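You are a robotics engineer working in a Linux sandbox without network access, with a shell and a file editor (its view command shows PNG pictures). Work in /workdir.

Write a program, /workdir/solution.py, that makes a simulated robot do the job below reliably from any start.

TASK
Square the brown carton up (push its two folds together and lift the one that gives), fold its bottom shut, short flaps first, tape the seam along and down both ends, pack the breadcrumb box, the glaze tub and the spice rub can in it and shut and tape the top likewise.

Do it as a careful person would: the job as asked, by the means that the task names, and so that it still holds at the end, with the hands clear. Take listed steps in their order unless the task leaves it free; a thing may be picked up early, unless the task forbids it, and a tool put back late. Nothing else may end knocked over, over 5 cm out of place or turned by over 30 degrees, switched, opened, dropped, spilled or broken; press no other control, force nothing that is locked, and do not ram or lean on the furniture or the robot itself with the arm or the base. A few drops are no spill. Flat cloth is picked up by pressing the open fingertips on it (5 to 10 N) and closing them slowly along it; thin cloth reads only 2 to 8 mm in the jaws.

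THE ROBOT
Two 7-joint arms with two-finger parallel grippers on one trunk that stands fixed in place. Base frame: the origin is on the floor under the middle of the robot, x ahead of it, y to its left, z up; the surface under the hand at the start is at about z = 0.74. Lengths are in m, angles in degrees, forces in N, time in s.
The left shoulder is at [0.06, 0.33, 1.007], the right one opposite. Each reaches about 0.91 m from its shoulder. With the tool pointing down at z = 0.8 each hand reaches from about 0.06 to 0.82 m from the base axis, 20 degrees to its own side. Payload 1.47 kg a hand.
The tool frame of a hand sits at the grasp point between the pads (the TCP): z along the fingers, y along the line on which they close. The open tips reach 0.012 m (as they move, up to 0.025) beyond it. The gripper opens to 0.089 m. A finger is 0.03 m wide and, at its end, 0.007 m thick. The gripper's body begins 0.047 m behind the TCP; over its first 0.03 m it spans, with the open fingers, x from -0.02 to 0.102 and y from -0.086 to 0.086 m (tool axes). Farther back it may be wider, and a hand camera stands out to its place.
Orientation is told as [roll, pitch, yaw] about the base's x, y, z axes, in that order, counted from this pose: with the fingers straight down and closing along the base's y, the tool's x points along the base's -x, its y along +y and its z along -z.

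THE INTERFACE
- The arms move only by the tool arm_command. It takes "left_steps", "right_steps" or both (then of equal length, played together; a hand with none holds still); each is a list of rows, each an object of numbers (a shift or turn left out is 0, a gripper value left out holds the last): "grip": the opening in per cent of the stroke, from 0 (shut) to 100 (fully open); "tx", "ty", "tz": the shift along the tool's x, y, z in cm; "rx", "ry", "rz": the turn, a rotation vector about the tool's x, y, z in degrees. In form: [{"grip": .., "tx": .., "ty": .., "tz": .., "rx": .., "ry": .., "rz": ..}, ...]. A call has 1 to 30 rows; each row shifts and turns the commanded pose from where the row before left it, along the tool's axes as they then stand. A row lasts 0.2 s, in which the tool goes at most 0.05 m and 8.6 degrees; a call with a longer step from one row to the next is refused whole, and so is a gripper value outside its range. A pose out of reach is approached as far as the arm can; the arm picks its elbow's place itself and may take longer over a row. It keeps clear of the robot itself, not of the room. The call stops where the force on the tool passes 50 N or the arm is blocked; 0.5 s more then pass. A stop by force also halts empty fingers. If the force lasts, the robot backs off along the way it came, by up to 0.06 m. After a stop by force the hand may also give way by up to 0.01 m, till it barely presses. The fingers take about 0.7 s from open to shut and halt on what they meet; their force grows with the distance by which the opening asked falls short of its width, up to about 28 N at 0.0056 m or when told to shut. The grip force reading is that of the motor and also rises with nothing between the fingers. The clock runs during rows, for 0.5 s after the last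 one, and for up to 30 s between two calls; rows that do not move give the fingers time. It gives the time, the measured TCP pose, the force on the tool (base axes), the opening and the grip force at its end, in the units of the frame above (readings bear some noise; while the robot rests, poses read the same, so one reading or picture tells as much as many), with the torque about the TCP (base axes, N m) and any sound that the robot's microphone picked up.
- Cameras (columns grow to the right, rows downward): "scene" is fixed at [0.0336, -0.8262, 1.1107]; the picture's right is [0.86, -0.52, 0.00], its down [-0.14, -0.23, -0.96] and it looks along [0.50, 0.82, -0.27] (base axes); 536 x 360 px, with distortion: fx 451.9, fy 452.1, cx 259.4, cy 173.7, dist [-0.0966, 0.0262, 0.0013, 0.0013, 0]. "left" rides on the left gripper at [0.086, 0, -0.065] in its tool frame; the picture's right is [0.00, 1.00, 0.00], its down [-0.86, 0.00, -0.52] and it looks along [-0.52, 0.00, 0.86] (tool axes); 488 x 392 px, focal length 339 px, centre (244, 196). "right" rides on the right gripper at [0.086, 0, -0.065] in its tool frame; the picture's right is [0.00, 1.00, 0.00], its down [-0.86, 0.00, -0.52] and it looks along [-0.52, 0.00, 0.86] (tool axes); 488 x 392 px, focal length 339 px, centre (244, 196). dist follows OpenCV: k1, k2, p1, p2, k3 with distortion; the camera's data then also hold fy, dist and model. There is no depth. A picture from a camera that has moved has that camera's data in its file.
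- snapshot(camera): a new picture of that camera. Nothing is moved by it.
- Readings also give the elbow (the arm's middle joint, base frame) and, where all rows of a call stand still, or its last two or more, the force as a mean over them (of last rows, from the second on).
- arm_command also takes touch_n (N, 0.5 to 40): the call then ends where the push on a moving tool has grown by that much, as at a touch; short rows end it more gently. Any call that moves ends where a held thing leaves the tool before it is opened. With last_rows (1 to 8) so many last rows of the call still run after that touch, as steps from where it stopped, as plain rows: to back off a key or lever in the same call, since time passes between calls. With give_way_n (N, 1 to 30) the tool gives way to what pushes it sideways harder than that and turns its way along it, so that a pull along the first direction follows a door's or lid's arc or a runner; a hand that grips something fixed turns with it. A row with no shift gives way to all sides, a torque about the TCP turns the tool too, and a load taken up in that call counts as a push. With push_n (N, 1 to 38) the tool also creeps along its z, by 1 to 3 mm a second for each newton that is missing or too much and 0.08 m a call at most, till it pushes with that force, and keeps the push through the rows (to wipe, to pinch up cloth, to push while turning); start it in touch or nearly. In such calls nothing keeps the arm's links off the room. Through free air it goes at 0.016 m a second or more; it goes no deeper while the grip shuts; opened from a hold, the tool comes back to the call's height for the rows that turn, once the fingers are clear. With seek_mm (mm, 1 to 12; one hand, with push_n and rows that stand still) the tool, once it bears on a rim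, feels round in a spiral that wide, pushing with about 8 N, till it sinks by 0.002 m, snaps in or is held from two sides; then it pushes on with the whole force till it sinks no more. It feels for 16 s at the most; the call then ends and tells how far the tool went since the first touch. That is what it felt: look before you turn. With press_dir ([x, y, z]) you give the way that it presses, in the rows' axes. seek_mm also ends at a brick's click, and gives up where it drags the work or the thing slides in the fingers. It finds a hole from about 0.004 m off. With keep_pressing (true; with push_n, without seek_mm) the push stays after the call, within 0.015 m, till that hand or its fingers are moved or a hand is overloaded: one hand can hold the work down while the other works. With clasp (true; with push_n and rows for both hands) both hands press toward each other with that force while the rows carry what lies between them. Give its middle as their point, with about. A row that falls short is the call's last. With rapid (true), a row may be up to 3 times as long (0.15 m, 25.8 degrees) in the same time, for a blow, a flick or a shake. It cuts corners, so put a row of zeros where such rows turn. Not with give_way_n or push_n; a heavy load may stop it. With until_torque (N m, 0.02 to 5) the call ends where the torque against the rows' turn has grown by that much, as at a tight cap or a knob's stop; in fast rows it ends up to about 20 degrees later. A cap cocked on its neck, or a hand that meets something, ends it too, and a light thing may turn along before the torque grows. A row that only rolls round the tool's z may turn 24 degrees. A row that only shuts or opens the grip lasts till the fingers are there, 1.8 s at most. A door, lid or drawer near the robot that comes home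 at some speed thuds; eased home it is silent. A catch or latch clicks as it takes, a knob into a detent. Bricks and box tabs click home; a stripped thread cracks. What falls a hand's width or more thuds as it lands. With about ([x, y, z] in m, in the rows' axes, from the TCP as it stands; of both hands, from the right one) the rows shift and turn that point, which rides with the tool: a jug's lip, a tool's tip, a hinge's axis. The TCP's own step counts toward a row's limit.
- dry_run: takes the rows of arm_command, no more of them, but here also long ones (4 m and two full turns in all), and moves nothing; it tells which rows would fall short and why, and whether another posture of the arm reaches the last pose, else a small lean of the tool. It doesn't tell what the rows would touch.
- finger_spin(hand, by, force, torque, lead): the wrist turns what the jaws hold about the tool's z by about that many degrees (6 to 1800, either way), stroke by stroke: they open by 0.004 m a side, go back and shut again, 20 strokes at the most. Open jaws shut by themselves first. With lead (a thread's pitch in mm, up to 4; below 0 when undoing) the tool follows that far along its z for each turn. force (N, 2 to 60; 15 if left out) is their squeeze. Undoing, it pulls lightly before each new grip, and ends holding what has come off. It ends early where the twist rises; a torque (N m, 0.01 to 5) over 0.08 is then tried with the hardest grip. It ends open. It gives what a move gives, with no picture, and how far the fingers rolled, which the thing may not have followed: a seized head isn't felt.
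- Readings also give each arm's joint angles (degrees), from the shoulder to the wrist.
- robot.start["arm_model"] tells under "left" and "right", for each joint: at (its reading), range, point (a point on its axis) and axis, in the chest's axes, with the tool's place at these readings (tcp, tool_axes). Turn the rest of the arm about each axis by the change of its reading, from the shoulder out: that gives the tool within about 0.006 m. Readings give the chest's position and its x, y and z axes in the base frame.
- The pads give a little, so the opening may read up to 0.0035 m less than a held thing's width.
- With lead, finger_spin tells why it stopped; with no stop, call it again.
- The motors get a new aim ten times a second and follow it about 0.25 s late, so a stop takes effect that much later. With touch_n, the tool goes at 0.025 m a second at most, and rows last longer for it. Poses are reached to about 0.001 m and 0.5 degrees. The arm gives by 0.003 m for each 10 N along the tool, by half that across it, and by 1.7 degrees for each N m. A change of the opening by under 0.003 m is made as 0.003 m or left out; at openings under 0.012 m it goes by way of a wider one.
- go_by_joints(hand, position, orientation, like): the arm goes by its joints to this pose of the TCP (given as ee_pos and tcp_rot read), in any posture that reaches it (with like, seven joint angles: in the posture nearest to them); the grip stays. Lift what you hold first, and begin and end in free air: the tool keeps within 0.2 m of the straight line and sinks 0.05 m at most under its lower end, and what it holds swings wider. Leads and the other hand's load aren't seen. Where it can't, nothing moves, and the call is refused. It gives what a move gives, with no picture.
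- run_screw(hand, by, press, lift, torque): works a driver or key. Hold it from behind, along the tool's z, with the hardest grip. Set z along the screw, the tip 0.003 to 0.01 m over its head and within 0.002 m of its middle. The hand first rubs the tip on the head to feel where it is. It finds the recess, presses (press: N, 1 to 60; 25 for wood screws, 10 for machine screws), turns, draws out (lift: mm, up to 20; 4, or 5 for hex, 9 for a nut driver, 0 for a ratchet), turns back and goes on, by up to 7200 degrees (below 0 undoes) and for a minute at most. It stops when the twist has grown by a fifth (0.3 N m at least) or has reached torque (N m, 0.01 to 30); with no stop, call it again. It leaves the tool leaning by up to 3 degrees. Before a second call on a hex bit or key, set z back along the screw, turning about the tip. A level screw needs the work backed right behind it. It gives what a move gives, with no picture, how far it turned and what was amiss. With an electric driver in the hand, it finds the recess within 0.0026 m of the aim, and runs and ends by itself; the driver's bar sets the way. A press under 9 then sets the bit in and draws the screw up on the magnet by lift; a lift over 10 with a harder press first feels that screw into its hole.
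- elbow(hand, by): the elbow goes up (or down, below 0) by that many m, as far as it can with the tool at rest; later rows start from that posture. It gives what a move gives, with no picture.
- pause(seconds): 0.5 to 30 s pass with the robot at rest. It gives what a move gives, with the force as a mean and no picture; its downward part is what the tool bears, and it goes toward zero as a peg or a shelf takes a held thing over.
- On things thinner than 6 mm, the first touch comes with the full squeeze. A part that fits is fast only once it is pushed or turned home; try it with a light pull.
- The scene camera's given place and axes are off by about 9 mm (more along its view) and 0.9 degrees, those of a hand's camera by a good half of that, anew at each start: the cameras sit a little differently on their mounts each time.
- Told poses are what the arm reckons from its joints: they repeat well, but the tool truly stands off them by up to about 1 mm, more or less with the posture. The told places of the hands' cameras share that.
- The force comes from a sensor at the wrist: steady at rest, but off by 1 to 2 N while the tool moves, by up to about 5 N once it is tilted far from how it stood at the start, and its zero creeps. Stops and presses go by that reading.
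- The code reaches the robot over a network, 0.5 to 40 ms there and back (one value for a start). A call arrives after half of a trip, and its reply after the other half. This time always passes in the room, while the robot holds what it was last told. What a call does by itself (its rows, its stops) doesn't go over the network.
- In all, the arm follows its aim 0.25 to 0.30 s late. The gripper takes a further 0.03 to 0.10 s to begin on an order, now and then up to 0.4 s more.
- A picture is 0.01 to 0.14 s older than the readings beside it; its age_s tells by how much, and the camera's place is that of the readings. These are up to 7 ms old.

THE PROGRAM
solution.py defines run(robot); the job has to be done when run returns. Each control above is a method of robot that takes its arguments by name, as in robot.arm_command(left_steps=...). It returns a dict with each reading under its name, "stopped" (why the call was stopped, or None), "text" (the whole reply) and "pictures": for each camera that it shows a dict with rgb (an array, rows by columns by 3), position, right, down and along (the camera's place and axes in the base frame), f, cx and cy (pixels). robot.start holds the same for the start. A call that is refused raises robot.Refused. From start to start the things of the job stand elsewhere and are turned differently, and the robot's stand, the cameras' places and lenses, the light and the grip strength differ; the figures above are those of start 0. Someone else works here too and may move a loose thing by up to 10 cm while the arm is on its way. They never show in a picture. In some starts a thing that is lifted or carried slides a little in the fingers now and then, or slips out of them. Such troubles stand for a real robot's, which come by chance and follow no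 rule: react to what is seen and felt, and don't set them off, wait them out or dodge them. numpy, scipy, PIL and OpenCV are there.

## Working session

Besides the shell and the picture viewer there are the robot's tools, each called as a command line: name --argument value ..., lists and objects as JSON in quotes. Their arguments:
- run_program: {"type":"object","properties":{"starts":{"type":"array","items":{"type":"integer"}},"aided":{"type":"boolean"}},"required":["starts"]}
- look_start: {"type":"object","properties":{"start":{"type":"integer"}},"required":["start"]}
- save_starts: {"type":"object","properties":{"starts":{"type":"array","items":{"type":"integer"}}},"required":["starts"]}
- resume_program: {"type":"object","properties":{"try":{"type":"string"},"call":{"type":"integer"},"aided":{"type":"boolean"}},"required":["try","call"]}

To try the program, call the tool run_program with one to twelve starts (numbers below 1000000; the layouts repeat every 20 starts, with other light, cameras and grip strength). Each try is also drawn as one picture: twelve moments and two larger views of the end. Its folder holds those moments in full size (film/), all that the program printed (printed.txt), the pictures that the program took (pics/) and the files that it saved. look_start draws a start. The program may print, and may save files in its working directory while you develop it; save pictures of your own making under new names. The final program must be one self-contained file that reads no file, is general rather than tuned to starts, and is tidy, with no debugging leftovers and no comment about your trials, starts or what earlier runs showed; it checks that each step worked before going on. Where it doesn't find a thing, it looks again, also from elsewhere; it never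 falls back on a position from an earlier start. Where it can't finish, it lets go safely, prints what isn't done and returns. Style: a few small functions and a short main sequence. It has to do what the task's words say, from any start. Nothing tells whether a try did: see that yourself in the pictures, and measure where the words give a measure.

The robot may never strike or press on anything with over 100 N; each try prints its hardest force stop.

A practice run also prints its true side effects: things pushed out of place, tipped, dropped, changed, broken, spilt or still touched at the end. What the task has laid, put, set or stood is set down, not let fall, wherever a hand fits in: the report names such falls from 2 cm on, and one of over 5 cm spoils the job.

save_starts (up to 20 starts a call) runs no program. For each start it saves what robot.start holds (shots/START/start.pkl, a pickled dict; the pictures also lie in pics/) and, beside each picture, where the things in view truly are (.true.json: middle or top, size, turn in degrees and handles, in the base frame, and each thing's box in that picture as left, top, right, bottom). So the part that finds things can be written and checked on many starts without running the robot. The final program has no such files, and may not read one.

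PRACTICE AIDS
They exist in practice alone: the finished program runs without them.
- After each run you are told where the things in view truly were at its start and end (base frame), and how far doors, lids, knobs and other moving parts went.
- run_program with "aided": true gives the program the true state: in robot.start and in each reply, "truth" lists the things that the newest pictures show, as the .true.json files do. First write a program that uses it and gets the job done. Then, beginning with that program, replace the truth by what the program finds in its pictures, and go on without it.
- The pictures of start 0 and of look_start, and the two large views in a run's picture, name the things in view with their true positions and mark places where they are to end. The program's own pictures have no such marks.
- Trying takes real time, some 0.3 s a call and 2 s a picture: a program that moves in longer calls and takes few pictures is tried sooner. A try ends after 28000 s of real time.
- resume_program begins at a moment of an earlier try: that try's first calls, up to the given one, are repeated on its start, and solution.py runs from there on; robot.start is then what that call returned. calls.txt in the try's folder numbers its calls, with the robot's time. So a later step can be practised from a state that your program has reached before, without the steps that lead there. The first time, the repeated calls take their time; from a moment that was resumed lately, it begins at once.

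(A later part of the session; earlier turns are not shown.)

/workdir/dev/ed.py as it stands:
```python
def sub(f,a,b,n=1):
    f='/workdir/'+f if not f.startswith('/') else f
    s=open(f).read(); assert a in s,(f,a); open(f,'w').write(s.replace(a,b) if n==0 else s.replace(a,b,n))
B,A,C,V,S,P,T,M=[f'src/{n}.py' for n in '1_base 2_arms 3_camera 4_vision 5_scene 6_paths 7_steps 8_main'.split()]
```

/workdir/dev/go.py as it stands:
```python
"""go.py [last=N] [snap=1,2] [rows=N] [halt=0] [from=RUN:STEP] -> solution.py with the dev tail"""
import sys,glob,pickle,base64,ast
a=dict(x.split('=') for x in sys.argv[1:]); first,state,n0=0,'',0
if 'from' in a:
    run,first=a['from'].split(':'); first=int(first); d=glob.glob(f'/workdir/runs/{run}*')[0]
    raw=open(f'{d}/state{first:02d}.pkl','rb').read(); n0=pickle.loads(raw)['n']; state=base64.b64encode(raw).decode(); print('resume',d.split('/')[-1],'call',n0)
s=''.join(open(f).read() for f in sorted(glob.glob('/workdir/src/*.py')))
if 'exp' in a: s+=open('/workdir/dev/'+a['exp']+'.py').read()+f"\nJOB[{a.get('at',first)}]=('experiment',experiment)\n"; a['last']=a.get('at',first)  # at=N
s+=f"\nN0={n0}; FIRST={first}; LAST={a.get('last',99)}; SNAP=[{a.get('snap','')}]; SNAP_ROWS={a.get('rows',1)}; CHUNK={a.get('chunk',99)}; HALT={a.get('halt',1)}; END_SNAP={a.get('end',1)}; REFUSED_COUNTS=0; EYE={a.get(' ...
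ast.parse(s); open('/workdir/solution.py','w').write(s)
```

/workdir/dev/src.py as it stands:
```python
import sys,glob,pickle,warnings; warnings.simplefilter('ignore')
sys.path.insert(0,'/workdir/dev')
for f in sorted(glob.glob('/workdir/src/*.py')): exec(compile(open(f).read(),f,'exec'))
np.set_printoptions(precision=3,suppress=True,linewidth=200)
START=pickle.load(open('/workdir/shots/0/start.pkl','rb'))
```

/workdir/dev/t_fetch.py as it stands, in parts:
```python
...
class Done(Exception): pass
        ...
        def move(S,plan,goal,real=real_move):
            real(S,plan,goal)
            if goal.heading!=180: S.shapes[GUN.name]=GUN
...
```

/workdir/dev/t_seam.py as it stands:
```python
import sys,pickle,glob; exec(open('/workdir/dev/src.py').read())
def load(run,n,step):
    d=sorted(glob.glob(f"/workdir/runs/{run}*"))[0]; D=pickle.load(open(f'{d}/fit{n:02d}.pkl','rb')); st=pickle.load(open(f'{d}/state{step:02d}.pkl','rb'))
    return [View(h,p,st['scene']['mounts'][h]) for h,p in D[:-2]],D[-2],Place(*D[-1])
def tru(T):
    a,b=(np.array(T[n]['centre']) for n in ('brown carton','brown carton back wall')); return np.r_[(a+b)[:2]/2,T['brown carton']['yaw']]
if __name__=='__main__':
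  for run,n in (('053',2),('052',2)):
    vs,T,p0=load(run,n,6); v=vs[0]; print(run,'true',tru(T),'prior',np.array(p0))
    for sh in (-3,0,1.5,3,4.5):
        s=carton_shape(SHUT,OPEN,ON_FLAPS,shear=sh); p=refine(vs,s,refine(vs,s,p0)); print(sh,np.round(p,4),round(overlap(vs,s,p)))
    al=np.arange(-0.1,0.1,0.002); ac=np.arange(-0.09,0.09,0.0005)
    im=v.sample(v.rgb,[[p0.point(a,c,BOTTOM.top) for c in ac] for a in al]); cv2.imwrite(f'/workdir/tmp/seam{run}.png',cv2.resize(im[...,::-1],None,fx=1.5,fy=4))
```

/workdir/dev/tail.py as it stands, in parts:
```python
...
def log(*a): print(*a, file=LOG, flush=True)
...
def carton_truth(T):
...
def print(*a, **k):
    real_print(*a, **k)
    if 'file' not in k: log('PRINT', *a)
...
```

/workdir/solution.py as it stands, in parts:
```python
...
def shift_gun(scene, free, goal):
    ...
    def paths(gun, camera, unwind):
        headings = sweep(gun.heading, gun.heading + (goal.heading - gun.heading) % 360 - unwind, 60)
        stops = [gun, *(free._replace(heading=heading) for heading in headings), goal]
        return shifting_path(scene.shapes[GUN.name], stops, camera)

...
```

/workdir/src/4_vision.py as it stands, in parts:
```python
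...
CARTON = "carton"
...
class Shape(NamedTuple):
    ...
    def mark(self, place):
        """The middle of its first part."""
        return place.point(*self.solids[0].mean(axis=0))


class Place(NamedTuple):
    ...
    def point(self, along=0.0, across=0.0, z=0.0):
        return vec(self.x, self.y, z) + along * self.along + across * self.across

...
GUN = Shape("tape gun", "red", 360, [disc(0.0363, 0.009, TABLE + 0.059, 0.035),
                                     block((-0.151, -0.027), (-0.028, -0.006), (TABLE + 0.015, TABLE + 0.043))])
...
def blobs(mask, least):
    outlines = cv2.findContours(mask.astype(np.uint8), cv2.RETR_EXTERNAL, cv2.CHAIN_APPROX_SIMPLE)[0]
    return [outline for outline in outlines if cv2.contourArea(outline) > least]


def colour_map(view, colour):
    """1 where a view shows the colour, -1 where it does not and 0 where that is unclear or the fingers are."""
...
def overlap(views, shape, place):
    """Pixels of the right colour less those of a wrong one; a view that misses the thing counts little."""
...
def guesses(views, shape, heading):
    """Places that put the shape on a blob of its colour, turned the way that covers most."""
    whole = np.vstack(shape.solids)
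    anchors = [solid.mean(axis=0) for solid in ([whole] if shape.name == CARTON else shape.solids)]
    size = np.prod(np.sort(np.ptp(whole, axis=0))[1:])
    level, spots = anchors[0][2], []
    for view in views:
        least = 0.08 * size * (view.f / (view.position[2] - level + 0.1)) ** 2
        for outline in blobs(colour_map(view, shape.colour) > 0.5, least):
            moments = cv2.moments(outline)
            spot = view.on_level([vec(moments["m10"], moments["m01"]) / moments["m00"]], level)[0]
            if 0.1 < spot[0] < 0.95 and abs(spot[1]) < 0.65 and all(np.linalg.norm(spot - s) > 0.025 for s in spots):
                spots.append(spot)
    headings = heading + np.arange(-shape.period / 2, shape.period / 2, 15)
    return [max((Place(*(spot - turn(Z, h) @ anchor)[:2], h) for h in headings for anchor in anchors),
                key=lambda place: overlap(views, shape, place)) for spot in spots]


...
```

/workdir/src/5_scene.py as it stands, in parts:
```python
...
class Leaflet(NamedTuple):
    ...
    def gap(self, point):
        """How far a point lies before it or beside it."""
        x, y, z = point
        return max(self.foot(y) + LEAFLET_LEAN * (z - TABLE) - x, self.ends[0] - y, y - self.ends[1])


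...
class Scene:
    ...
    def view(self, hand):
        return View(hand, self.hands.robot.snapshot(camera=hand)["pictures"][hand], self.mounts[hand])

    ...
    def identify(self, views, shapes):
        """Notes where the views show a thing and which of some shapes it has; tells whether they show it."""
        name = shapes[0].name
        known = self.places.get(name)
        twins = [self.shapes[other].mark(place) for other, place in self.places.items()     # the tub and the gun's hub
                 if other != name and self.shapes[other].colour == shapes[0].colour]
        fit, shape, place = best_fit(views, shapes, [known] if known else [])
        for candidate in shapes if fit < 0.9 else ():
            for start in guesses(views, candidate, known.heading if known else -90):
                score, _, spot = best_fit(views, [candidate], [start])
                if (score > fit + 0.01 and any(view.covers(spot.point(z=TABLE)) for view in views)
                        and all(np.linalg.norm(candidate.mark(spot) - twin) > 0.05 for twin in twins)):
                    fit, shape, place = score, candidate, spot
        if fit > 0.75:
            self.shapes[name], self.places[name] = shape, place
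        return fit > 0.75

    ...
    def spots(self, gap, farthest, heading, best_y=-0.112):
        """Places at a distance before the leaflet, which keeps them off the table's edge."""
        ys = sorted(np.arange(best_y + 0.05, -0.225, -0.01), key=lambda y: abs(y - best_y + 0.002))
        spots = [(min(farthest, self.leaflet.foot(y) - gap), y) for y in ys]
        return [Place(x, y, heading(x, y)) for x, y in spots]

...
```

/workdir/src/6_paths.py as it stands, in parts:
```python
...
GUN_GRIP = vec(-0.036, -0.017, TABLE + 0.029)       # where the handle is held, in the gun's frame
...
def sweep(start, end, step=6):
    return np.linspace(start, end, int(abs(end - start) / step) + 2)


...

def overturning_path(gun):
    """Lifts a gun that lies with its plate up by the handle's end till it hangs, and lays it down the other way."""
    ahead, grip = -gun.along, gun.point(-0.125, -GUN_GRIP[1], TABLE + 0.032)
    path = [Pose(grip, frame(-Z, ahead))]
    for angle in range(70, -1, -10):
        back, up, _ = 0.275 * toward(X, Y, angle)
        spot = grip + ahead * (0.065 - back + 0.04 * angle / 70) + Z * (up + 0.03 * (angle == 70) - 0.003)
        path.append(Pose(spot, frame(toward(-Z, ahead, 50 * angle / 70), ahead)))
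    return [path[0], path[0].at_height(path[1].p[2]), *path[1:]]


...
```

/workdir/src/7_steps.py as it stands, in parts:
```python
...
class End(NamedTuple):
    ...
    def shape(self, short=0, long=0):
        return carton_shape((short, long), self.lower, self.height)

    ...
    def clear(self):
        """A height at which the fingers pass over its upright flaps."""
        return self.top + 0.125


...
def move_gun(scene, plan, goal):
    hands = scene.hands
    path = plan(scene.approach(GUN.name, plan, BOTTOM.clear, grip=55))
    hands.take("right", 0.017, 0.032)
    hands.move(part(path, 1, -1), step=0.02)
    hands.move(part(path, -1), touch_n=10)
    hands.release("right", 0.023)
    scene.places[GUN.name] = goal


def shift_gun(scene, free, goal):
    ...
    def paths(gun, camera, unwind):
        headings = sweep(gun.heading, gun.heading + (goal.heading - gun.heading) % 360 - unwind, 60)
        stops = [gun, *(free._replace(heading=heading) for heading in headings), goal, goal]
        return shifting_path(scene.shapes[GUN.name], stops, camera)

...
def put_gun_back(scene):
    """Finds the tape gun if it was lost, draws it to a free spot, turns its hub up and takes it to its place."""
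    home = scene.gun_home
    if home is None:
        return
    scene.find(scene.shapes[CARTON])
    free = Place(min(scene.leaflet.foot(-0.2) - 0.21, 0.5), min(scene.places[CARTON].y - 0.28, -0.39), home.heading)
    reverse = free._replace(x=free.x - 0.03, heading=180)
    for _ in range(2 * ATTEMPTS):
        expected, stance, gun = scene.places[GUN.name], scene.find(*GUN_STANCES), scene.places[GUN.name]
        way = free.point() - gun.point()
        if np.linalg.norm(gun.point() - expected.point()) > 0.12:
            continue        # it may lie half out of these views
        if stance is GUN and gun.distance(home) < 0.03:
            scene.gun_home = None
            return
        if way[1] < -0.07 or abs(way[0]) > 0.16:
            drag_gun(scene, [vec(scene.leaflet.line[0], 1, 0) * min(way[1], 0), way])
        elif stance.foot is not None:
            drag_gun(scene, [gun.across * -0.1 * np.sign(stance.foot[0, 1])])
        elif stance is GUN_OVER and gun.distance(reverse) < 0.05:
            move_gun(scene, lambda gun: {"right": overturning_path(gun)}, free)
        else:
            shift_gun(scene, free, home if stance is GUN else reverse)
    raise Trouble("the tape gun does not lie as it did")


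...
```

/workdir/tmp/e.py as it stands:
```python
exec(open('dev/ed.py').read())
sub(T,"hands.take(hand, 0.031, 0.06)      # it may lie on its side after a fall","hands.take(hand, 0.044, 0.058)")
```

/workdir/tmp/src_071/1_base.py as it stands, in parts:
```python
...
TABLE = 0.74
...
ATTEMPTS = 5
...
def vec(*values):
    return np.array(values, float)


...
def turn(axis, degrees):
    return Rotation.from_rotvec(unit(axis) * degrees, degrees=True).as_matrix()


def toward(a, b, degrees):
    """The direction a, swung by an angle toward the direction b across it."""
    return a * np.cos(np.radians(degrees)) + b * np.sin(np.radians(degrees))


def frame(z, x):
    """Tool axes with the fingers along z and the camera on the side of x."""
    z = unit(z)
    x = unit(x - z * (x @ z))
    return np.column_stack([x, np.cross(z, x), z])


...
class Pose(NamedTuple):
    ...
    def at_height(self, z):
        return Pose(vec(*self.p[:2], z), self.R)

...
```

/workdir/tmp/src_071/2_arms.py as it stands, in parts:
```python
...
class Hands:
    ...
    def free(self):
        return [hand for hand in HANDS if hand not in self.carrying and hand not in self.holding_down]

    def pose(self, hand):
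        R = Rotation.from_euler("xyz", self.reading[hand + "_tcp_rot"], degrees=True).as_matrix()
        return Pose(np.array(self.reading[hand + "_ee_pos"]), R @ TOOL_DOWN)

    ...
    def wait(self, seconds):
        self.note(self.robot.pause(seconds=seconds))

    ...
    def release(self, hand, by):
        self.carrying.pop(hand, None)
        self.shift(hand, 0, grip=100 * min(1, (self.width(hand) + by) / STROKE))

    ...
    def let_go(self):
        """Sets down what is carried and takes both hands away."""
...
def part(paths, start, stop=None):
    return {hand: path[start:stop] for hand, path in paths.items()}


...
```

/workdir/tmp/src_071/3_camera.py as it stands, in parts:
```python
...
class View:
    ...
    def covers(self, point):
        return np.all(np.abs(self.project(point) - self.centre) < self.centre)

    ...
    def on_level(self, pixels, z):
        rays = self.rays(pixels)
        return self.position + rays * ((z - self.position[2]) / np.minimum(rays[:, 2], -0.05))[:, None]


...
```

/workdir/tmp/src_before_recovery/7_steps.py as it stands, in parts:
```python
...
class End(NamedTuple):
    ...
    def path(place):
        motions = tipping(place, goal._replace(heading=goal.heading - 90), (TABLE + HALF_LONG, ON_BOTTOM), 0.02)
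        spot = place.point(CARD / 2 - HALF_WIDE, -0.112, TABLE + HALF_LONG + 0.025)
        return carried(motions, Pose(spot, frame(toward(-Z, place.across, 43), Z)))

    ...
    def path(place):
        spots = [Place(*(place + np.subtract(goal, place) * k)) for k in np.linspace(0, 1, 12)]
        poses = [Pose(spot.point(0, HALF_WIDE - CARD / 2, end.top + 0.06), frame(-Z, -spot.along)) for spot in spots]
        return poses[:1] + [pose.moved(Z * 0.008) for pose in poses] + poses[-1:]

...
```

```bash
cd /workdir; cat > /tmp/t.py <<'E'
import sys; sys.path.insert(0,'/workdir/dev')
from t_seam import *
import re
seen=set()
for d in sorted(glob.glob('/workdir/runs/06[2-8]_start*'))+sorted(glob.glob('/workdir/runs/071*')):
    lay=int(d.split('start')[1])%20
    if lay in seen: continue
    L=open(d+'/log.txt').read(); ns=[int(m) for m in re.findall(r'FIT#(\d+) \S*identify carton\S* \S+ .*\(2 views',L)][:6]
    out=[]
    for n in ns:
        try: views=load(d.split('/')[-1],n,2)[0]
        except Exception as e: continue
        for v in views:
            for o in blobs(colour_map(v,'red')>.5,150):
                m=cv2.moments(o); s=v.on_level([vec(m['m10'],m['m01'])/m['m00']],TABLE+.04)[0]
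                if s[1]<-.5: out.append('%.2f,%.2f'%tuple(s[:2]))
    seen.add(lay); print(lay,sorted(set(out)))
E
python3 /tmp/t.py
```

```text
0 ['0.35,-0.50']
1 []
2 ['0.47,-0.50', '0.55,-0.51', '0.56,-0.51']
3 ['0.67,-0.69']
4 []
5 ['0.34,-0.51']
11 []
13 []
15 []
17 []
18 ['0.35,-0.51']
19 []
6 []
7 []
8 []
9 []
10 []
12 ['0.43,-0.51', '0.45,-0.51', '0.48,-0.50']
14 ['0.62,-0.78']
16 []
```

```bash
cd /workdir; cat > /tmp/t.py <<'E'
import sys; sys.path.insert(0,'/workdir/dev')
from t_seam import *
import re
seen=set()
for d in sorted(glob.glob('/workdir/runs/06[2-8]_start*'))+sorted(glob.glob('/workdir/runs/07[134]*')):
    lay=int(d.split('start')[1])%20
    L=open(d+'/log.txt').read(); ns=[int(m) for m in re.findall(r'FIT#(\d+) \S*identify ',L)]
    out=[]; got=set()
    for n in ns:
        try: views=load(d.split('/')[-1],n,1)[0]
        except Exception as e: continue
        for v in views:
            k=tuple(np.round(v.position,2))
            if k in got or v.hand=='left' and v.position[1]>0.01: continue
            got.add(k)
            for o in blobs(colour_map(v,'red')>.5,150):
                m=cv2.moments(o); s=v.on_level([vec(m['m10'],m['m01'])/m['m00']],TABLE+.04)[0]
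                if s[1]<-.53: out.append('%.2f,%.2f'%tuple(s[:2]))
    if out and (lay not in seen or '/07' in d): seen.add(lay); print(d[-11:],lay,sorted(set(out))[:6])
E
timeout 500 python3 /tmp/t.py
```

```text
062_start24 4 ['0.67,-0.62']
062_start39 19 ['0.67,-0.62']Traceback (most recent call last):
  File "/tmp/t.py", line 7, in <module>
    L=open(d+'/log.txt').read(); ns=[int(m) for m in re.findall(r'FIT#(\d+) \S*identify ',L)]
      ~~~~^^^^^^^^^^^^^^
FileNotFoundError: [Errno 2] No such file or directory: '/workdir/runs/063_start35/log.txt'
```

```bash
cd /workdir; python3 - <<'E'
exec(open('dev/ed.py').read())
sub(V,'''            if 0.1 < spot[0] < 0.95 and abs(spot[1]) < 0.65 and all(np.linalg.norm(spot - s) > 0.025 for s in spots):
                spots.append(spot)
    headings = heading + np.arange(-shape.period / 2, shape.period / 2, 15)
    return [max((Place(*(spot - turn(Z, h) @ anchor)[:2], h) for h in headings for anchor in anchors),
                key=lambda place: overlap(views, shape, place)) for spot in spots]
''','''            on_table = 0.1 < spot[0] < 0.95 and -0.58 < spot[1] < 0.65
            if on_table and all(np.linalg.norm(spot - other) > 0.025 for other in spots):
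                spots.append(spot)
    halves = np.split(heading + np.arange(-shape.period / 2, shape.period / 2, 15), 1 + (shape.period == 360))
    return [max((Place(*(spot - turn(Z, h) @ anchor)[:2], h) for h in headings for anchor in anchors),
                key=lambda place: overlap(views, shape, place)) for spot in spots for headings in halves]
''')
sub(V,'turned the way that covers most."""','turned the way that covers most in each half turn."""')
sub(S,'''                if (score > fit + 0.01 and any(view.covers(spot.point(z=TABLE)) for view in views)
                        and all(np.linalg.norm(candidate.mark(spot) - twin) > 0.05 for twin in twins)):
''','''                middle = spot.point(z=TABLE)
                if (score > fit + 0.01 and any(view.covers(middle) for view in views)
                        and self.leaflet.gap(middle) > -0.04
                        and all(np.linalg.norm(candidate.mark(spot) - twin) > 0.05 for twin in twins)):
''')
E
cat dev/x2.py; cat > dev/x5.py <<'E'

def experiment(scene):
    hands, place, home = scene.hands, scene.places[CARTON], scene.places[GUN.name]
    def truth(tag):
        hands.robot.snapshot(camera="scene"); g = TRUTH.get('red tape gun') or {}
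        log('DROP', tag, g.get('centre'), g.get('yaw'), g.get('tilt'), 't=%.0f' % hands.reading['t'], 'home', np.array(home), carton_truth(TRUTH)[:45])
    scene.gun_home = home; hands.clear['right'] = 1.05
    truth('lies'); hands.let_go()
    global ATTEMPTS
    for k in range(2):
        try:
            hands.let_go(); put_gun_back(scene); truth('OK'); return
        except Trouble as e: log('DROP trouble', e)
    truth('FAILED')
E
python3 dev/go.py from=074_start0:6 exp=x5 halt=0 shows=0 end=0; grep -n "^14[3-5]" runs/074_start0/calls.txt | cut -c1-120
```

```text
def experiment(scene):
    scene.gun_home = scene.places[GUN.name]
    put_gun_back(scene)
resume 074_start0 call 133
143:143 265.1 s arm_command
144:144 266.6 s pause
145:145 266.7 s snapshot
```

resume_program --try "074_start0" --call 144 --aided true

```text
start 0: the program ran to its end; ended at 456 s after 86 calls; force stops 2, the hardest at 67 N; side effects: kit gun is still touched; picture: runs/075_start0/film.png
truly, at the start (base frame, m): brown carton middle [0.364, -0.026, 0.742], turned -80.0 degrees; breadcrumb box middle [0.248, 0.148, 0.76], turned 167.0 degrees; brown carton inside top [0.32, -0.034, 0.818], turned -80.0 degrees; glaze tub middle [0.482, 0.167, 0.761], turned 135.0 degrees; spice rub can middle [0.387, 0.211, 0.758], turned 71.0 degrees; brown carton back top flap middle [0.477, -0.159, 0.751], turned to 0.0 degrees (shut 90.0, open 0.0); brown carton back wall middle [0.389, -0.174, 0.751], turned to 178.0 degrees (shut 90.0, open 0.0); brown carton right top flap middle [0.478, -0.189, 0.744], turned to -0.0 degrees (shut 90.0, open 0.0); brown carton right wall middle [0.395, -0.204, 0.744], turned to 2.0 degrees (shut 90.0, open 0.0); brown carton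 left top flap middle [0.443, 0.018, 0.748], turned to 0.0 degrees (shut 90.0, open 0.0); brown carton front top flap middle [0.452, -0.011, 0.742], turned to 0.0 degrees (shut 90.0, open 0.0); brown carton back bottom flap middle [0.302, -0.189, 0.751], turned to 0.0 degrees (shut 90.0, open 0.0); brown carton left wall middle [0.359, 0.004, 0.748], turned to 2.0 degrees (shut 90.0, open 0.0); brown carton right bottom flap middle [0.311, -0.218, 0.744], turned to -0.0 degrees (shut 90.0, open 0.0); carton leaflet middle [0.703, -0.194, 0.873], turned -90.0 degrees; brown carton front bottom flap middle [0.277, -0.041, 0.742], turned to 0.0 degrees (shut 90.0, open 0.0)
truly, at the end (base frame, m): brown carton middle [0.369, -0.007, 0.866], turned -159.0 degrees; breadcrumb box middle [0.248, 0.148, 0.76], turned 167.0 degrees; brown carton inside top [0.396, -0.078, 0.911], turned -159.0 degrees; red tape gun middle [0.276, -0.406, 0.819], turned -172.0 degrees; brown carton front bottom flap middle [0.38, -0.035, 0.94], turned to 53.0 degrees (shut 90.0, open 0.0); brown carton back wall middle [0.417, -0.153, 0.866], turned to 92.6 degrees (shut 90.0, open 0.0); brown carton back top flap middle [0.417, -0.152, 0.778], turned to 0.6 degrees (shut 90.0, open 0.0); brown carton left bottom flap middle [0.457, -0.054, 0.914], turned to 88.8 degrees (shut 90.0, open 0.0); brown carton back bottom flap middle [0.407, -0.127, 0.944], turned to 46.3 degrees (shut 90.0, open 0.0); brown carton right wall middle [0.293, -0.117, 0.866], turned to 87.4 degrees (shut 90.0, open 0.0); brown carton right top flap middle [0.293, -0.117, 0.782], turned to -0.0 degrees (shut 90.0, open 0.0); brown carton right bottom flap middle [0.329, -0.105, 0.914], turned to 88.6 degrees (shut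 90.0, open 0.0); brown carton front top flap middle [0.369, -0.007, 0.778], turned to 0.6 degrees (shut 90.0, open 0.0); carton leaflet middle [0.703, -0.194, 0.873], turned -90.0 degrees
truly, parts that move: brown carton back top flap turns from 90 (shut) to 0 (open) degrees: 0 at the start, -0.1 to 2.5 on the way, 0.6 at the end; brown carton back wall turns from 90 (shut) to 0 (open) degrees: 178 at the start, 45 to 178 on the way, 92.6 at the end; brown carton right top flap turns from 90 (shut) to 0 (open) degrees: -0 at the start, -0 to -0 on the way, -0 at the end; brown carton right wall turns from 90 (shut) to 0 (open) degrees: 2 at the start, 2 to 135 on the way, 87.4 at the end; brown carton left top flap turns from 90 (shut) to 0 (open) degrees: 0 at the start, 0 to 0 on the way, 0 at the end; brown carton front top flap turns from 90 (shut) to 0 (open) degrees: 0 at the start, -1.4 to 1.1 on the way, 0.6 at the end; brown carton back bottom flap turns from 90 (shut) to 0 (open) degrees: 0 at the start, -2 to 84.1 on the way, 46.3 at the end; brown carton left wall turns from 90 (shut) to 0 (open) degrees: 2 at the start, 2 to 135.1 on the way, 87.4 at the end
```

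```bash
cd /workdir; cat > dev/d.sh <<'E'
#!/bin/bash
# compact log of a gun recovery
cd /workdir; d=$(ls -d runs/$1* | head -1); awk '/^DROP/{f=1} f' $d/log.txt | grep -v ' snap \|withdraw\|swing\|press>\|>ready\|\[0/1\]' | sed 's/attempt>//; s/experiment>//; s/put_gun_back>//; s/|L[^|]*|/|/; s/find>identify//; s/ from \[[^]]*\]//; s/stopped in row/row/' | cut -c1-${2:-170}
E
chmod +x dev/d.sh; dev/d.sh 075
```

```text
DROP lies [0.537, -0.35, 0.767] -57.0 176 t=267 home [ 0.405 -0.454 36.765]  mid=[ 0.393 -0.08   0.866] yaw=-159.0 tilt=9
135 267.9 let_go right=3 |R [0.422 -0.477 1.031] F[0.1 0.2 0.1] w88.9
   FIT#2  tape gun[3/7] 0.00 [ 0.402 -0.453 39.726] (2 views 0.4s) TRUE [0.537, -0.35, 0.767] yaw=-57.0 tilt=176
   FIT#33  tape gun[1/7] 0.88 [  0.536  -0.35  -56.411] (2 views 0.5s) TRUE [0.537, -0.35, 0.767] yaw=-57.0 tilt=176
157 323.4 shift_gun>move_gun right=14 touch_n=5 |R [0.513 -0.282 0.769] F[-0.1 0.2 0.3] w48.8
159 324.7 shift_gun>move_gun>take>shift right=1 |R [0.513 -0.282 0.769] F[-0.4 -0.3 1. ] w22.0 GRIP28.3
160 330.9 shift_gun>move_gun right=28 |R [0.433 -0.408 0.77 ] F[1.7 0.9 1.6] w22.0
161 331.7 shift_gun>move_gun right=1 touch_n=10 |R [0.433 -0.408 0.769] F[1.7 0.7 1.8] w22.0
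162 333.0 shift_gun>move_gun>release>shift right=1 |R [0.433 -0.408 0.769] F[-0.1 0.3 0.2] w44.4
   FIT#68  tape gun[1/7] 0.91 [  0.364  -0.393 181.283] (2 views 0.5s) TRUE [0.363, -0.392, 0.767] yaw=180.0 tilt=176
173 362.1 move_gun right=14 touch_n=5 |R [0.489 -0.407 0.772] F[0. 0.3 0.4] w48.4
175 363.4 move_gun>take>shift right=1 |R [0.489 -0.407 0.772] F[0.2 0.2 0.4] w22.0 GRIP27.9
176 369.9 move_gun right=30 |R [0.393 -0.41  0.971] F[1.7 -0.4 3.7] w22.0
177 373.0 move_gun right=11 |R [0.318 -0.416 0.862] F[5.2 1.2 2.9] w22.0 STOP row 11 (right hand): the force on the tool passed its limit at 67 N (the readings are from a
DROP trouble the arm was stopped: row 11 (right hand): the force on the tool passed its limit at 67 N (the readings are from after the stop); the commanded pose is now th
178 374.0 let_go right=3 touch_n=4 |R [0.319 -0.415 0.862] F[1.6 0.2 -1.4] w22.0 STOP row 1 (right hand): the force on the tool changed by as much as was asked; the comma
179 374.9 let_go>release>shift right=1 |R [0.319 -0.415 0.86 ] F[1.7 0.8 -0.5] w34.1
180 376.1 let_go right=3 |R [0.311 -0.415 0.89 ] F[-0.3 0.7 0.3] w33.7
   FIT#72  tape gun[1/7] 0.92 [  0.336  -0.419 187.626] (2 views 0.7s) TRUE [0.336, -0.418, 0.767] yaw=-173.0 tilt=176
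197 414.1 shift_gun>move_gun right=14 touch_n=5 |R [0.408 -0.428 0.77 ] F[0. 0.3 0.5] w48.8
199 415.4 shift_gun>move_gun>take>shift right=1 |R [0.408 -0.427 0.77 ] F[0.1 0.6 2.5] w22.0 GRIP28.3
200 417.3 shift_gun>move_gun right=7 |R [0.432 -0.408 0.77 ] F[1.4 0. 2. ] w22.0
201 418.1 shift_gun>move_gun right=1 touch_n=10 |R [0.433 -0.408 0.77 ] F[1.8 0.2 2.1] w22.0
202 419.3 shift_gun>move_gun>release>shift right=1 |R [0.433 -0.408 0.769] F[0.1 0.4 0.4] w44.9
   FIT#75  tape gun[1/7] 0.91 [  0.363  -0.393 181.327] (2 views 0.4s) TRUE [0.362, -0.392, 0.767] yaw=-180.0 tilt=176
214 445.4 move_gun right=14 touch_n=5 |R [0.488 -0.406 0.773] F[0. 0.3 0.4] w48.8
216 446.7 move_gun>take>shift right=1 |R [0.488 -0.406 0.773] F[0.3 0.2 0.8] w22.0 GRIP28.0
217 453.3 move_gun right=30 |R [0.392 -0.409 0.972] F[2.2 0.2 4. ] w22.0
218 456.0 move_gun right=11 |R [0.315 -0.417 0.862] F[2.8 -4.3 0.5] w22.9 STOP row 11 (right hand): the force on the tool passed its limit at 54 N (the readings are from 
DROP trouble the arm was stopped: row 11 (right hand): the force on the tool passed its limit at 54 N (the readings are from after the stop); the commanded pose is now th
DROP FAILED [0.276, -0.406, 0.819] -172.0 148 t=456 home [ 0.405 -0.454 36.765]  mid=[ 0.393 -0.08   0.866] yaw=-159.0 tilt=9
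```

```bash
cd /workdir; ls runs/075_start0/film | head -20; grep -n "" runs/075_start0/calls.txt | sed -n '186,192p' | cut -c1-80; grep -n "overturn\|fetching_path" -A16 tmp/src_071/6_paths.py | head -40
```

```text
00_0s.png
01_22s.png
02_49s.png
03_87s.png
04_112s.png
05_139s.png
06_166s.png
07_207s.png
08_264s.png
09_323s.png
10_403s.png
11_456s.png
186:186 363.4 s arm_command
187:187 369.9 s arm_command
188:188 373.0 s arm_command
189:189 374.0 s arm_command
190:190 374.9 s arm_command
191:191 376.1 s arm_command
192:192 378.1 s arm_command
148:def fetching_path(gun, side, carton, home, unwind):
149-    """Lifts the gun by its handle's end till it hangs, swings its nose ahead and lays it down with its hub up."""
150-    laying = []
151-    for angle in range(70, -1, -10):
152-        back, up, _ = 0.275 * toward(X, Y, angle)
153-        spot = home.point(0.15 - back + 0.04 * angle / 70, GUN_GRIP[1], GUN_GRIP[2] + up + 0.03 * (angle == 70))
154-        laying.append(Pose(spot, frame(toward(-Z, home.along, 50 * angle / 70), home.along)))
155-    grip = gun.point(-0.125, GUN_GRIP[1] * side, GUN_GRIP[2] + 0.003)
156-    grasp = Pose(grip, frame(toward(-Z, unit(carton.point(z=grip[2]) - grip), 20), gun.along * side))
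157-    twist = (gun.heading - home.heading + 90 * (1 - side)) % 360 - unwind
158-    hanging = [Pose(laying[0].p, frame(-Z, toward(home.along, home.across, angle))) for angle in sweep(twist, 0, 45)]
159-    freed = grasp.moved(vec(0, np.clip(home.y - gun.y, -0.13, 0), 0.008))      # from the carton
160-    return [grasp, freed, Pose(freed.at_height(laying[0].p[2]).p, hanging[0].R), *hanging, *laying]
161-
162-
163-def gun_pose(place, along, z, elevation, sag):
164-    """Holds the gun over the seam with its roller at a spot and the handle raised from the way it goes."""
```

View /workdir/runs/075_start0/film.png

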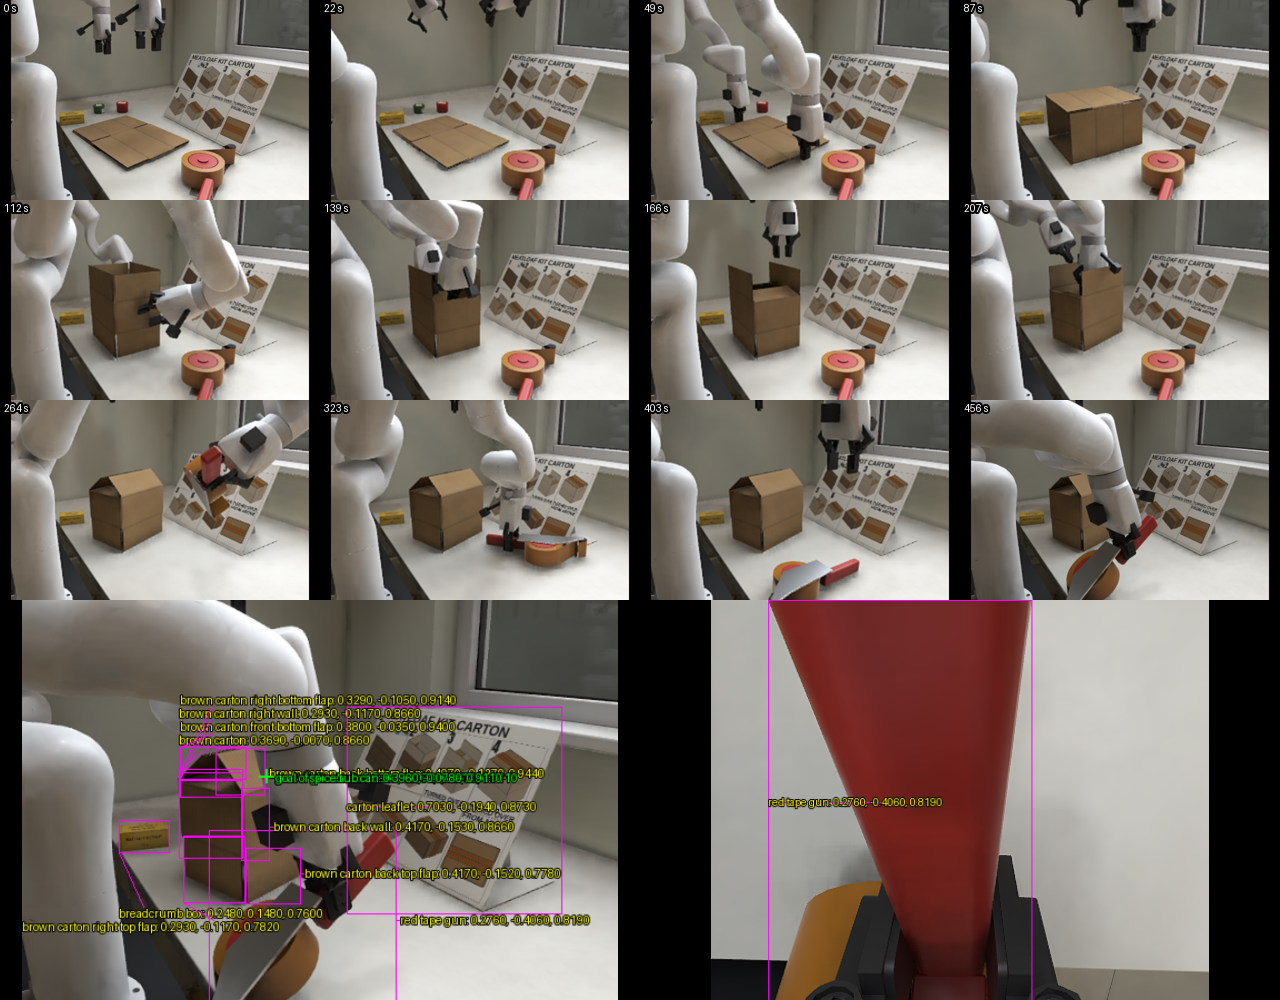

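```bash
cd /workdir
cat > dev/x6.py <<'E'

def experiment(scene):
    hands = scene.hands
    def truth(tag):
        hands.robot.snapshot(camera="scene"); g = TRUTH.get('red tape gun') or {}
        log('DROP', tag, g.get('centre'), g.get('yaw'), g.get('tilt'), 't=%.0f' % hands.reading['t'], np.array(hands.reading['right_wrist_torque']), hands.pose('right').p)
    p = hands.aim['right']
    for z in (0.85, 0.93, 1.0, 1.07):
        hands.move({'right': [p.at_height(z)]}, step=0.02); truth(z)
    for k in range(2):
        hands.wait(4); truth('wait')
    for a in (20, 40, 60):
        hands.move({'right': [Pose(p.at_height(1.07).p - X * 0.03, frame(toward(-Z, X, a), X))]}); truth(a)
    hands.wait(3); truth('wait')
E
python3 dev/go.py from=074_start0:6 exp=x6 halt=0 shows=0 end=0
```

```text
resume 074_start0 call 133
```

resume_program --try "075_start0" --call 186 --aided true

```text
start 0: the program ran to its end; ended at 387 s after 20 calls; force stops 0; side effects: kit gun is still touched; picture: runs/076_start0/film.png
truly, at the start (base frame, m): brown carton middle [0.364, -0.026, 0.742], turned -80.0 degrees; breadcrumb box middle [0.248, 0.148, 0.76], turned 167.0 degrees; brown carton inside top [0.32, -0.034, 0.818], turned -80.0 degrees; glaze tub middle [0.482, 0.167, 0.761], turned 135.0 degrees; spice rub can middle [0.387, 0.211, 0.758], turned 71.0 degrees; brown carton back top flap middle [0.477, -0.159, 0.751], turned to 0.0 degrees (shut 90.0, open 0.0); brown carton back wall middle [0.389, -0.174, 0.751], turned to 178.0 degrees (shut 90.0, open 0.0); brown carton right top flap middle [0.478, -0.189, 0.744], turned to -0.0 degrees (shut 90.0, open 0.0); brown carton right wall middle [0.395, -0.204, 0.744], turned to 2.0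 degrees (shut 90.0, open 0.0); brown carton left top flap middle [0.443, 0.018, 0.748], turned to 0.0 degrees (shut 90.0, open 0.0); brown carton front top flap middle [0.452, -0.011, 0.742], turned to 0.0 degrees (shut 90.0, open 0.0); brown carton back bottom flap middle [0.302, -0.189, 0.751], turned to 0.0 degrees (shut 90.0, open 0.0); brown carton left wall middle [0.359, 0.004, 0.748], turned to 2.0 degrees (shut 90.0, open 0.0); brown carton right bottom flap middle [0.311, -0.218, 0.744], turned to -0.0 degrees (shut 90.0, open 0.0); carton leaflet middle [0.703, -0.194, 0.873], turned -90.0 degrees; brown carton front bottom flap middle [0.277, -0.041, 0.742], turned to 0.0 degrees (shut 90.0, open 0.0)
truly, at the end (base frame, m): brown carton middle [0.369, -0.007, 0.866], turned -159.0 degrees; breadcrumb box middle [0.248, 0.148, 0.76], turned 167.0 degrees; spice rub can middle [0.387, 0.211, 0.758], turned 71.0 degrees; red tape gun middle [0.495, -0.389, 0.932], turned -2.0 degrees; brown carton front bottom flap middle [0.38, -0.035, 0.94], turned to 53.0 degrees (shut 90.0, open 0.0); brown carton back bottom flap middle [0.407, -0.127, 0.944], turned to 46.3 degrees (shut 90.0, open 0.0); brown carton back wall middle [0.417, -0.153, 0.866], turned to 92.6 degrees (shut 90.0, open 0.0); brown carton right bottom flap middle [0.329, -0.105, 0.914], turned to 88.6 degrees (shut 90.0, open 0.0); brown carton right wall middle [0.293, -0.117, 0.866], turned to 87.4 degrees (shut 90.0, open 0.0); brown carton back top flap middle [0.417, -0.152, 0.778], turned to 0.6 degrees (shut 90.0, open 0.0); carton leaflet middle [0.703, -0.194, 0.873], turned -90.0 degrees; brown carton right top flap middle [0.293, -0.117, 0.782], turned to -0.0 degrees (shut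 90.0, open 0.0)
truly, parts that move: brown carton back top flap turns from 90 (shut) to 0 (open) degrees: 0 at the start, 0 to 0.6 on the way, 0.6 at the end; brown carton back wall turns from 90 (shut) to 0 (open) degrees: 178 at the start, 92.6 to 178 on the way, 92.6 at the end; brown carton right top flap turns from 90 (shut) to 0 (open) degrees: -0 at the start, -0 to -0 on the way, -0 at the end; brown carton right wall turns from 90 (shut) to 0 (open) degrees: 2 at the start, 2 to 87.4 on the way, 87.4 at the end; brown carton left top flap turns from 90 (shut) to 0 (open) degrees: 0 at the start, 0 to 0 on the way, 0 at the end; brown carton front top flap turns from 90 (shut) to 0 (open) degrees: 0 at the start, 0 to 0 on the way, 0 at the end; brown carton back bottom flap turns from 90 (shut) to 0 (open) degrees: 0 at the start, 0 to 46.3 on the way, 46.3 at the end; brown carton left wall turns from 90 (shut) to 0 (open) degrees: 2 at the start, 2 to 2 on the way, 2 at the end
```

```bash
cd /workdir; grep ^DROP runs/076*/log.txt
```

```text
DROP 0.85 [0.365, -0.391, 0.803] -179.0 165 t=365 [-0.18 -0.54  0.01] [ 0.489 -0.407  0.85 ]
DROP 0.93 [0.372, -0.391, 0.859] -179.0 153 t=367 [-0.09 -0.6   0.01] [ 0.489 -0.406  0.93 ]
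DROP 1.0 [0.386, -0.39, 0.902] -179.0 139 t=368 [-0.17 -0.51  0.01] [ 0.488 -0.406  1.   ]
DROP 1.07 [0.387, -0.39, 0.97] -179.0 138 t=370 [-0.1  -0.51 -0.01] [ 0.487 -0.406  1.07 ]
DROP wait [0.387, -0.39, 0.97] -179.0 138 t=374 [-0.13 -0.52  0.  ] [ 0.487 -0.406  1.07 ]
DROP wait [0.387, -0.39, 0.97] -179.0 138 t=379 [-0.12 -0.52  0.  ] [ 0.487 -0.406  1.07 ]
DROP 20 [0.399, -0.389, 0.939] -179.0 117 t=380 [-0.07 -0.37 -0.01] [ 0.458 -0.406  1.069]
DROP 40 [0.446, -0.39, 0.928] -177.0 98 t=382 [-0.1  -0.04 -0.02] [ 0.457 -0.406  1.069]
DROP 60 [0.495, -0.39, 0.932] -2.0 78 t=383 [-0.09  0.21 -0.02] [ 0.457 -0.407  1.069]
DROP wait [0.495, -0.389, 0.932] -2.0 78 t=387 [-0.09  0.2  -0.04] [ 0.457 -0.406  1.069]
```

```bash
cd /workdir; python3 - <<'E'
exec(open('dev/ed.py').read())
s=open(P).read(); a=s.index('def overturning_path'); b=s.index('def gun_pose')
s=s[:a]+'''def overturning_path(gun):
    """Lifts a gun that lies with its plate up by the handle's end, swings its nose through and lays it down again."""
    ahead, grip = -gun.along, gun.point(-0.125, -GUN_GRIP[1], TABLE + 0.032)
    poses = [(Z * 0, -20), (Z * 0.3, -20), (Z * 0.3, 55)]
    poses += [(0.275 * toward(-ahead, Z, angle) + ahead * (0.05 + angle / 3000) - Z * 0.003, 55 * angle / 75)
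              for angle in sweep(75, 0, 10)]
    return [Pose(grip + shift, frame(toward(-Z, ahead, pitch), ahead)) for shift, pitch in poses]


'''+s[b:]
open(P,'w').write(s)
sub(T,'''    hands.move(part(path, 1, -1), step=0.02)
    hands.move(part(path, -1), touch_n=10)
    hands.release("right", 0.023)
''','''    hands.move(part(path, 1), step=0.02, touch_n=15)
    hands.release("right", 0.023)
''')
sub(T,"for heading in headings), goal, goal]","for heading in headings), goal]")
sub(T,"free._replace(x=free.x - 0.03, heading=180)","free._replace(x=free.x - 0.05, heading=180)")
E
python3 dev/go.py from=074_start0:6 exp=x5 halt=0 shows=0 end=0; (python3 dev/t_fetch.py > tmp/fetch.txt 2>&1 &)
```

```text
resume 074_start0 call 133
```

resume_program --try "074_start0" --call 144 --aided true

```text
start 0: the program ran to its end; ended at 504 s after 106 calls; force stops 0; side effects: none; picture: runs/077_start0/film.png
truly, at the start (base frame, m): brown carton middle [0.364, -0.026, 0.742], turned -80.0 degrees; breadcrumb box middle [0.248, 0.148, 0.76], turned 167.0 degrees; brown carton inside top [0.32, -0.034, 0.818], turned -80.0 degrees; glaze tub middle [0.482, 0.167, 0.761], turned 135.0 degrees; spice rub can middle [0.387, 0.211, 0.758], turned 71.0 degrees; brown carton back top flap middle [0.477, -0.159, 0.751], turned to 0.0 degrees (shut 90.0, open 0.0); brown carton back wall middle [0.389, -0.174, 0.751], turned to 178.0 degrees (shut 90.0, open 0.0); brown carton right top flap middle [0.478, -0.189, 0.744], turned to -0.0 degrees (shut 90.0, open 0.0); brown carton right wall middle [0.395, -0.204, 0.744], turned to 2.0 degrees (shut 90.0, open 0.0); brown carton left top flap middle [0.443, 0.018, 0.748], turned to 0.0 degrees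 (shut 90.0, open 0.0); brown carton front top flap middle [0.452, -0.011, 0.742], turned to 0.0 degrees (shut 90.0, open 0.0); brown carton back bottom flap middle [0.302, -0.189, 0.751], turned to 0.0 degrees (shut 90.0, open 0.0); brown carton left wall middle [0.359, 0.004, 0.748], turned to 2.0 degrees (shut 90.0, open 0.0); brown carton right bottom flap middle [0.311, -0.218, 0.744], turned to -0.0 degrees (shut 90.0, open 0.0); carton leaflet middle [0.703, -0.194, 0.873], turned -90.0 degrees; brown carton front bottom flap middle [0.277, -0.041, 0.742], turned to 0.0 degrees (shut 90.0, open 0.0)
truly, at the end (base frame, m): brown carton middle [0.369, -0.007, 0.866], turned -159.0 degrees; breadcrumb box middle [0.248, 0.148, 0.76], turned 167.0 degrees; brown carton inside top [0.396, -0.078, 0.911], turned -159.0 degrees; brown carton front bottom flap middle [0.38, -0.035, 0.94], turned to 53.0 degrees (shut 90.0, open 0.0); brown carton left bottom flap middle [0.457, -0.054, 0.914], turned to 88.8 degrees (shut 90.0, open 0.0); brown carton back bottom flap middle [0.407, -0.127, 0.944], turned to 46.3 degrees (shut 90.0, open 0.0); brown carton right bottom flap middle [0.329, -0.105, 0.914], turned to 88.6 degrees (shut 90.0, open 0.0); brown carton back wall middle [0.417, -0.153, 0.866], turned to 92.6 degrees (shut 90.0, open 0.0); brown carton right wall middle [0.293, -0.117, 0.866], turned to 87.4 degrees (shut 90.0, open 0.0); red tape gun middle [0.406, -0.454, 0.769], turned 37.0 degrees; brown carton back top flap middle [0.417, -0.152, 0.778], turned to 0.6 degrees (shut 90.0, open 0.0)
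truly, parts that move: brown carton back top flap turns from 90 (shut) to 0 (open) degrees: 0 at the start, 0 to 0.6 on the way, 0.6 at the end; brown carton back wall turns from 90 (shut) to 0 (open) degrees: 178 at the start, 92.6 to 178 on the way, 92.6 at the end; brown carton right top flap turns from 90 (shut) to 0 (open) degrees: -0 at the start, -0 to -0 on the way, -0 at the end; brown carton right wall turns from 90 (shut) to 0 (open) degrees: 2 at the start, 2 to 87.4 on the way, 87.4 at the end; brown carton left top flap turns from 90 (shut) to 0 (open) degrees: 0 at the start, 0 to 0 on the way, 0 at the end; brown carton front top flap turns from 90 (shut) to 0 (open) degrees: 0 at the start, 0 to 0.6 on the way, 0.6 at the end; brown carton back bottom flap turns from 90 (shut) to 0 (open) degrees: 0 at the start, 0 to 46.3 on the way, 46.3 at the end; brown carton left wall turns from 90 (shut) to 0 (open) degrees: 2 at the start, 2 to 87.4 on the way, 87.4 at the end
```

```bash
cd /workdir; dev/d.sh 077; cut -c1-400 tmp/fetch.txt; python3 dev/go.py from=074_start3:6 exp=x5 halt=0 shows=0 end=0
```

```text
DROP lies [0.537, -0.35, 0.767] -57.0 176 t=267 home [ 0.405 -0.454 36.765]  mid=[ 0.393 -0.08   0.866] yaw=-159.0 tilt=9
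135 267.9 let_go right=3 |R [0.422 -0.477 1.031] F[0.1 0.2 0.1] w88.9
   FIT#2  tape gun[3/7] 0.00 [ 0.404 -0.452 39.211] (2 views 0.4s) TRUE [0.537, -0.35, 0.767] yaw=-57.0 tilt=176
   FIT#33  tape gun[1/7] 0.89 [  0.536  -0.35  -56.072] (2 views 0.5s) TRUE [0.537, -0.35, 0.767] yaw=-57.0 tilt=176
157 321.0 shift_gun>move_gun right=14 touch_n=5 |R [0.512 -0.281 0.769] F[-0.2 0.1 0.3] w48.8
159 322.3 shift_gun>move_gun>take>shift right=1 |R [0.512 -0.282 0.77 ] F[-0.2 0.4 1.9] w22.0 GRIP28.1
160 337.0 shift_gun>move_gun right=29 touch_n=15 |R [0.412 -0.409 0.769] F[1.2 0.4 0.7] w22.0
161 338.4 shift_gun>move_gun>release>shift right=1 |R [0.411 -0.409 0.769] F[-0.1 0.3 0.2] w44.4
   FIT#68  tape gun[1/7] 0.91 [  0.342  -0.393 181.028] (2 views 0.5s) TRUE [0.34, -0.392, 0.767] yaw=180.0 tilt=176
172 365.6 move_gun right=14 touch_n=5 |R [0.465 -0.407 0.772] F[0. 0.4 0.2] w48.4
184 391.5 move_gun right=14 touch_n=5 |R [0.462 -0.408 0.772] F[0. 0.2 0.5] w48.4
186 392.8 move_gun>take>shift right=1 |R [0.463 -0.408 0.772] F[0.8 0.1 0.5] w22.0 GRIP28.2
187 410.1 move_gun right=30 touch_n=15 |R [0.436 -0.408 1.024] F[-0.1 0.2 -3.7] w22.0
188 412.2 move_gun right=22 touch_n=15 |R [0.411 -0.411 1.022] F[-0.2 0.2 -1.5] w22.0 STOP row 3 (right hand): the force on the tool changed by as much as was asked; the 
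189 413.4 move_gun>release>shift right=1 |R [0.411 -0.411 1.023] F[0. 0.4 0.2] w44.9
   FIT#74  tape gun[0/7] 0.29 [ 0.43  -0.355 22.673] (2 views 0.4s) TRUE [0.451, -0.393, 0.789] yaw=-104.0 tilt=90
200 434.6 drag_gun right=8 touch_n=5 |R [0.438 -0.431 0.9 ] F[0.1 0.2 0.3] w0.0
216 448.6 drag_gun right=13 push_n=5 press_dir=[0.0, 0.0, 1.0] |R [0.342 -0.404 0.866] F[0.1 0.2 0.4] w0.0
   FIT#97  tape gun[0/7] 0.92 [   0.368   -0.367 -116.853] (2 views 0.4s) TRUE [0.37, -0.368, 0.769] yaw=-117.0 tilt=0
227 478.2 shift_gun>move_gun right=14 touch_n=5 |R [0.387 -0.296 0.77 ] F[0.1 0.3 0.7] w48.4
229 479.2 shift_gun>move_gun>take>shift right=1 |R [0.386 -0.296 0.77 ] F[-0.8 0.3 2.6] w22.0 GRIP27.2
230 491.2 shift_gun>move_gun right=30 touch_n=15 |R [0.346 -0.446 0.769] F[1.2 0.2 0.3] w22.0
231 494.4 shift_gun>move_gun right=4 touch_n=15 |R [0.36 -0.51  0.769] F[-1.  1.9 2.1] w22.0
232 495.6 shift_gun>move_gun>release>shift right=1 |R [0.359 -0.509 0.769] F[0.2 0.6 0.3] w45.1
   FIT#100  tape gun[0/7] 0.95 [ 0.405 -0.452 38.529] (2 views 0.4s) TRUE [0.406, -0.454, 0.769] yaw=37.0 tilt=0
DROP OK [0.406, -0.454, 0.769] 37.0 0 t=503 home [ 0.405 -0.454 36.765]  mid=[ 0.393 -0.08   0.866] yaw=-159.0 tilt=9
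0 0(0.56,-0.03,-100)e2c8,e3c0 | 0(0.55,0.01,-100)e3c18,e3c0 | 2(0.37,-0.29,-170)e0c0,e0c0,e3c0 | 2(0.40,-0.30,140)e0c0,e0c0,e2c0 | 1(0.43,-0.40,-147)e0c0,e1c0 | 1(0.49,-0.29,43)e0c0,e1c0,e1c0
1 0(0.61,-0.07,-100)e0c0,e1c0 | 0(0.60,-0.03,-100)e0c0,e1c0 | 0(0.52,-0.49,91)e0c0 | 0(0.46,-0.43,-35)e1c0 | 0(0.62,-0.23,-80)e0c0,e0c0 | 2(0.22,-0.24,-15)e0c0,e0c0,e0c0,e0c0
3 0(0.66,-0.09,-100)e0c0,e0c0 | 0(0.66,-0.05,-100)e0c0,e0c0 | 0(0.63,-0.44,-39)e0c0 | 0(0.37,-0.34,141)e0c0 | 0(0.68,-0.29,93)e0c0,e0c0 | 2(0.71,-0.45,126)e0c0,e0c0,e0c0
7 0(0.53,0.05,-100)e3c9,e3c0 | 0(0.52,0.09,-100)e3c9,e3c0 | 2(0.36,-0.37,-20)e0c0,e0c0,e2c0 | 2(0.56,-0.48,-167)e0c0,e0c0,e4c0 | 0(0.50,-0.27,150)e1c0,e2c0 | 1(0.21,-0.40,69)e1c0,e1c0,FAIL the right arm has no posture f
10 0(0.54,-0.01,-100)e3c9,e3c0 | 0(0.52,0.03,-100)e3c18,e3c0 | 2(0.74,-0.43,88)e1c0,e0c0,e1c0 | 2(0.39,-0.36,38)e0c0,e0c0,e1c0 | 1(0.28,-0.38,-42)e16c0,FAIL the right arm has no posture f | 0(0.29,-0.27,-22)e1c0,e2c0
17 0(0.66,-0.09,-100)e0c0,e0c0 | 0(0.66,-0.05,-100)e0c0,e0c0 | 1(0.63,-0.49,-89)e0c0,e0c0 | 1(0.55,-0.46,179)e0c0,e0c0 | 2(0.22,-0.22,39)e1c0,e0c0,e0c0,e0c0 | 2(0.20,-0.41,-121)e0c0,e0c0,e0c0
resume 074_start3 call 131
```

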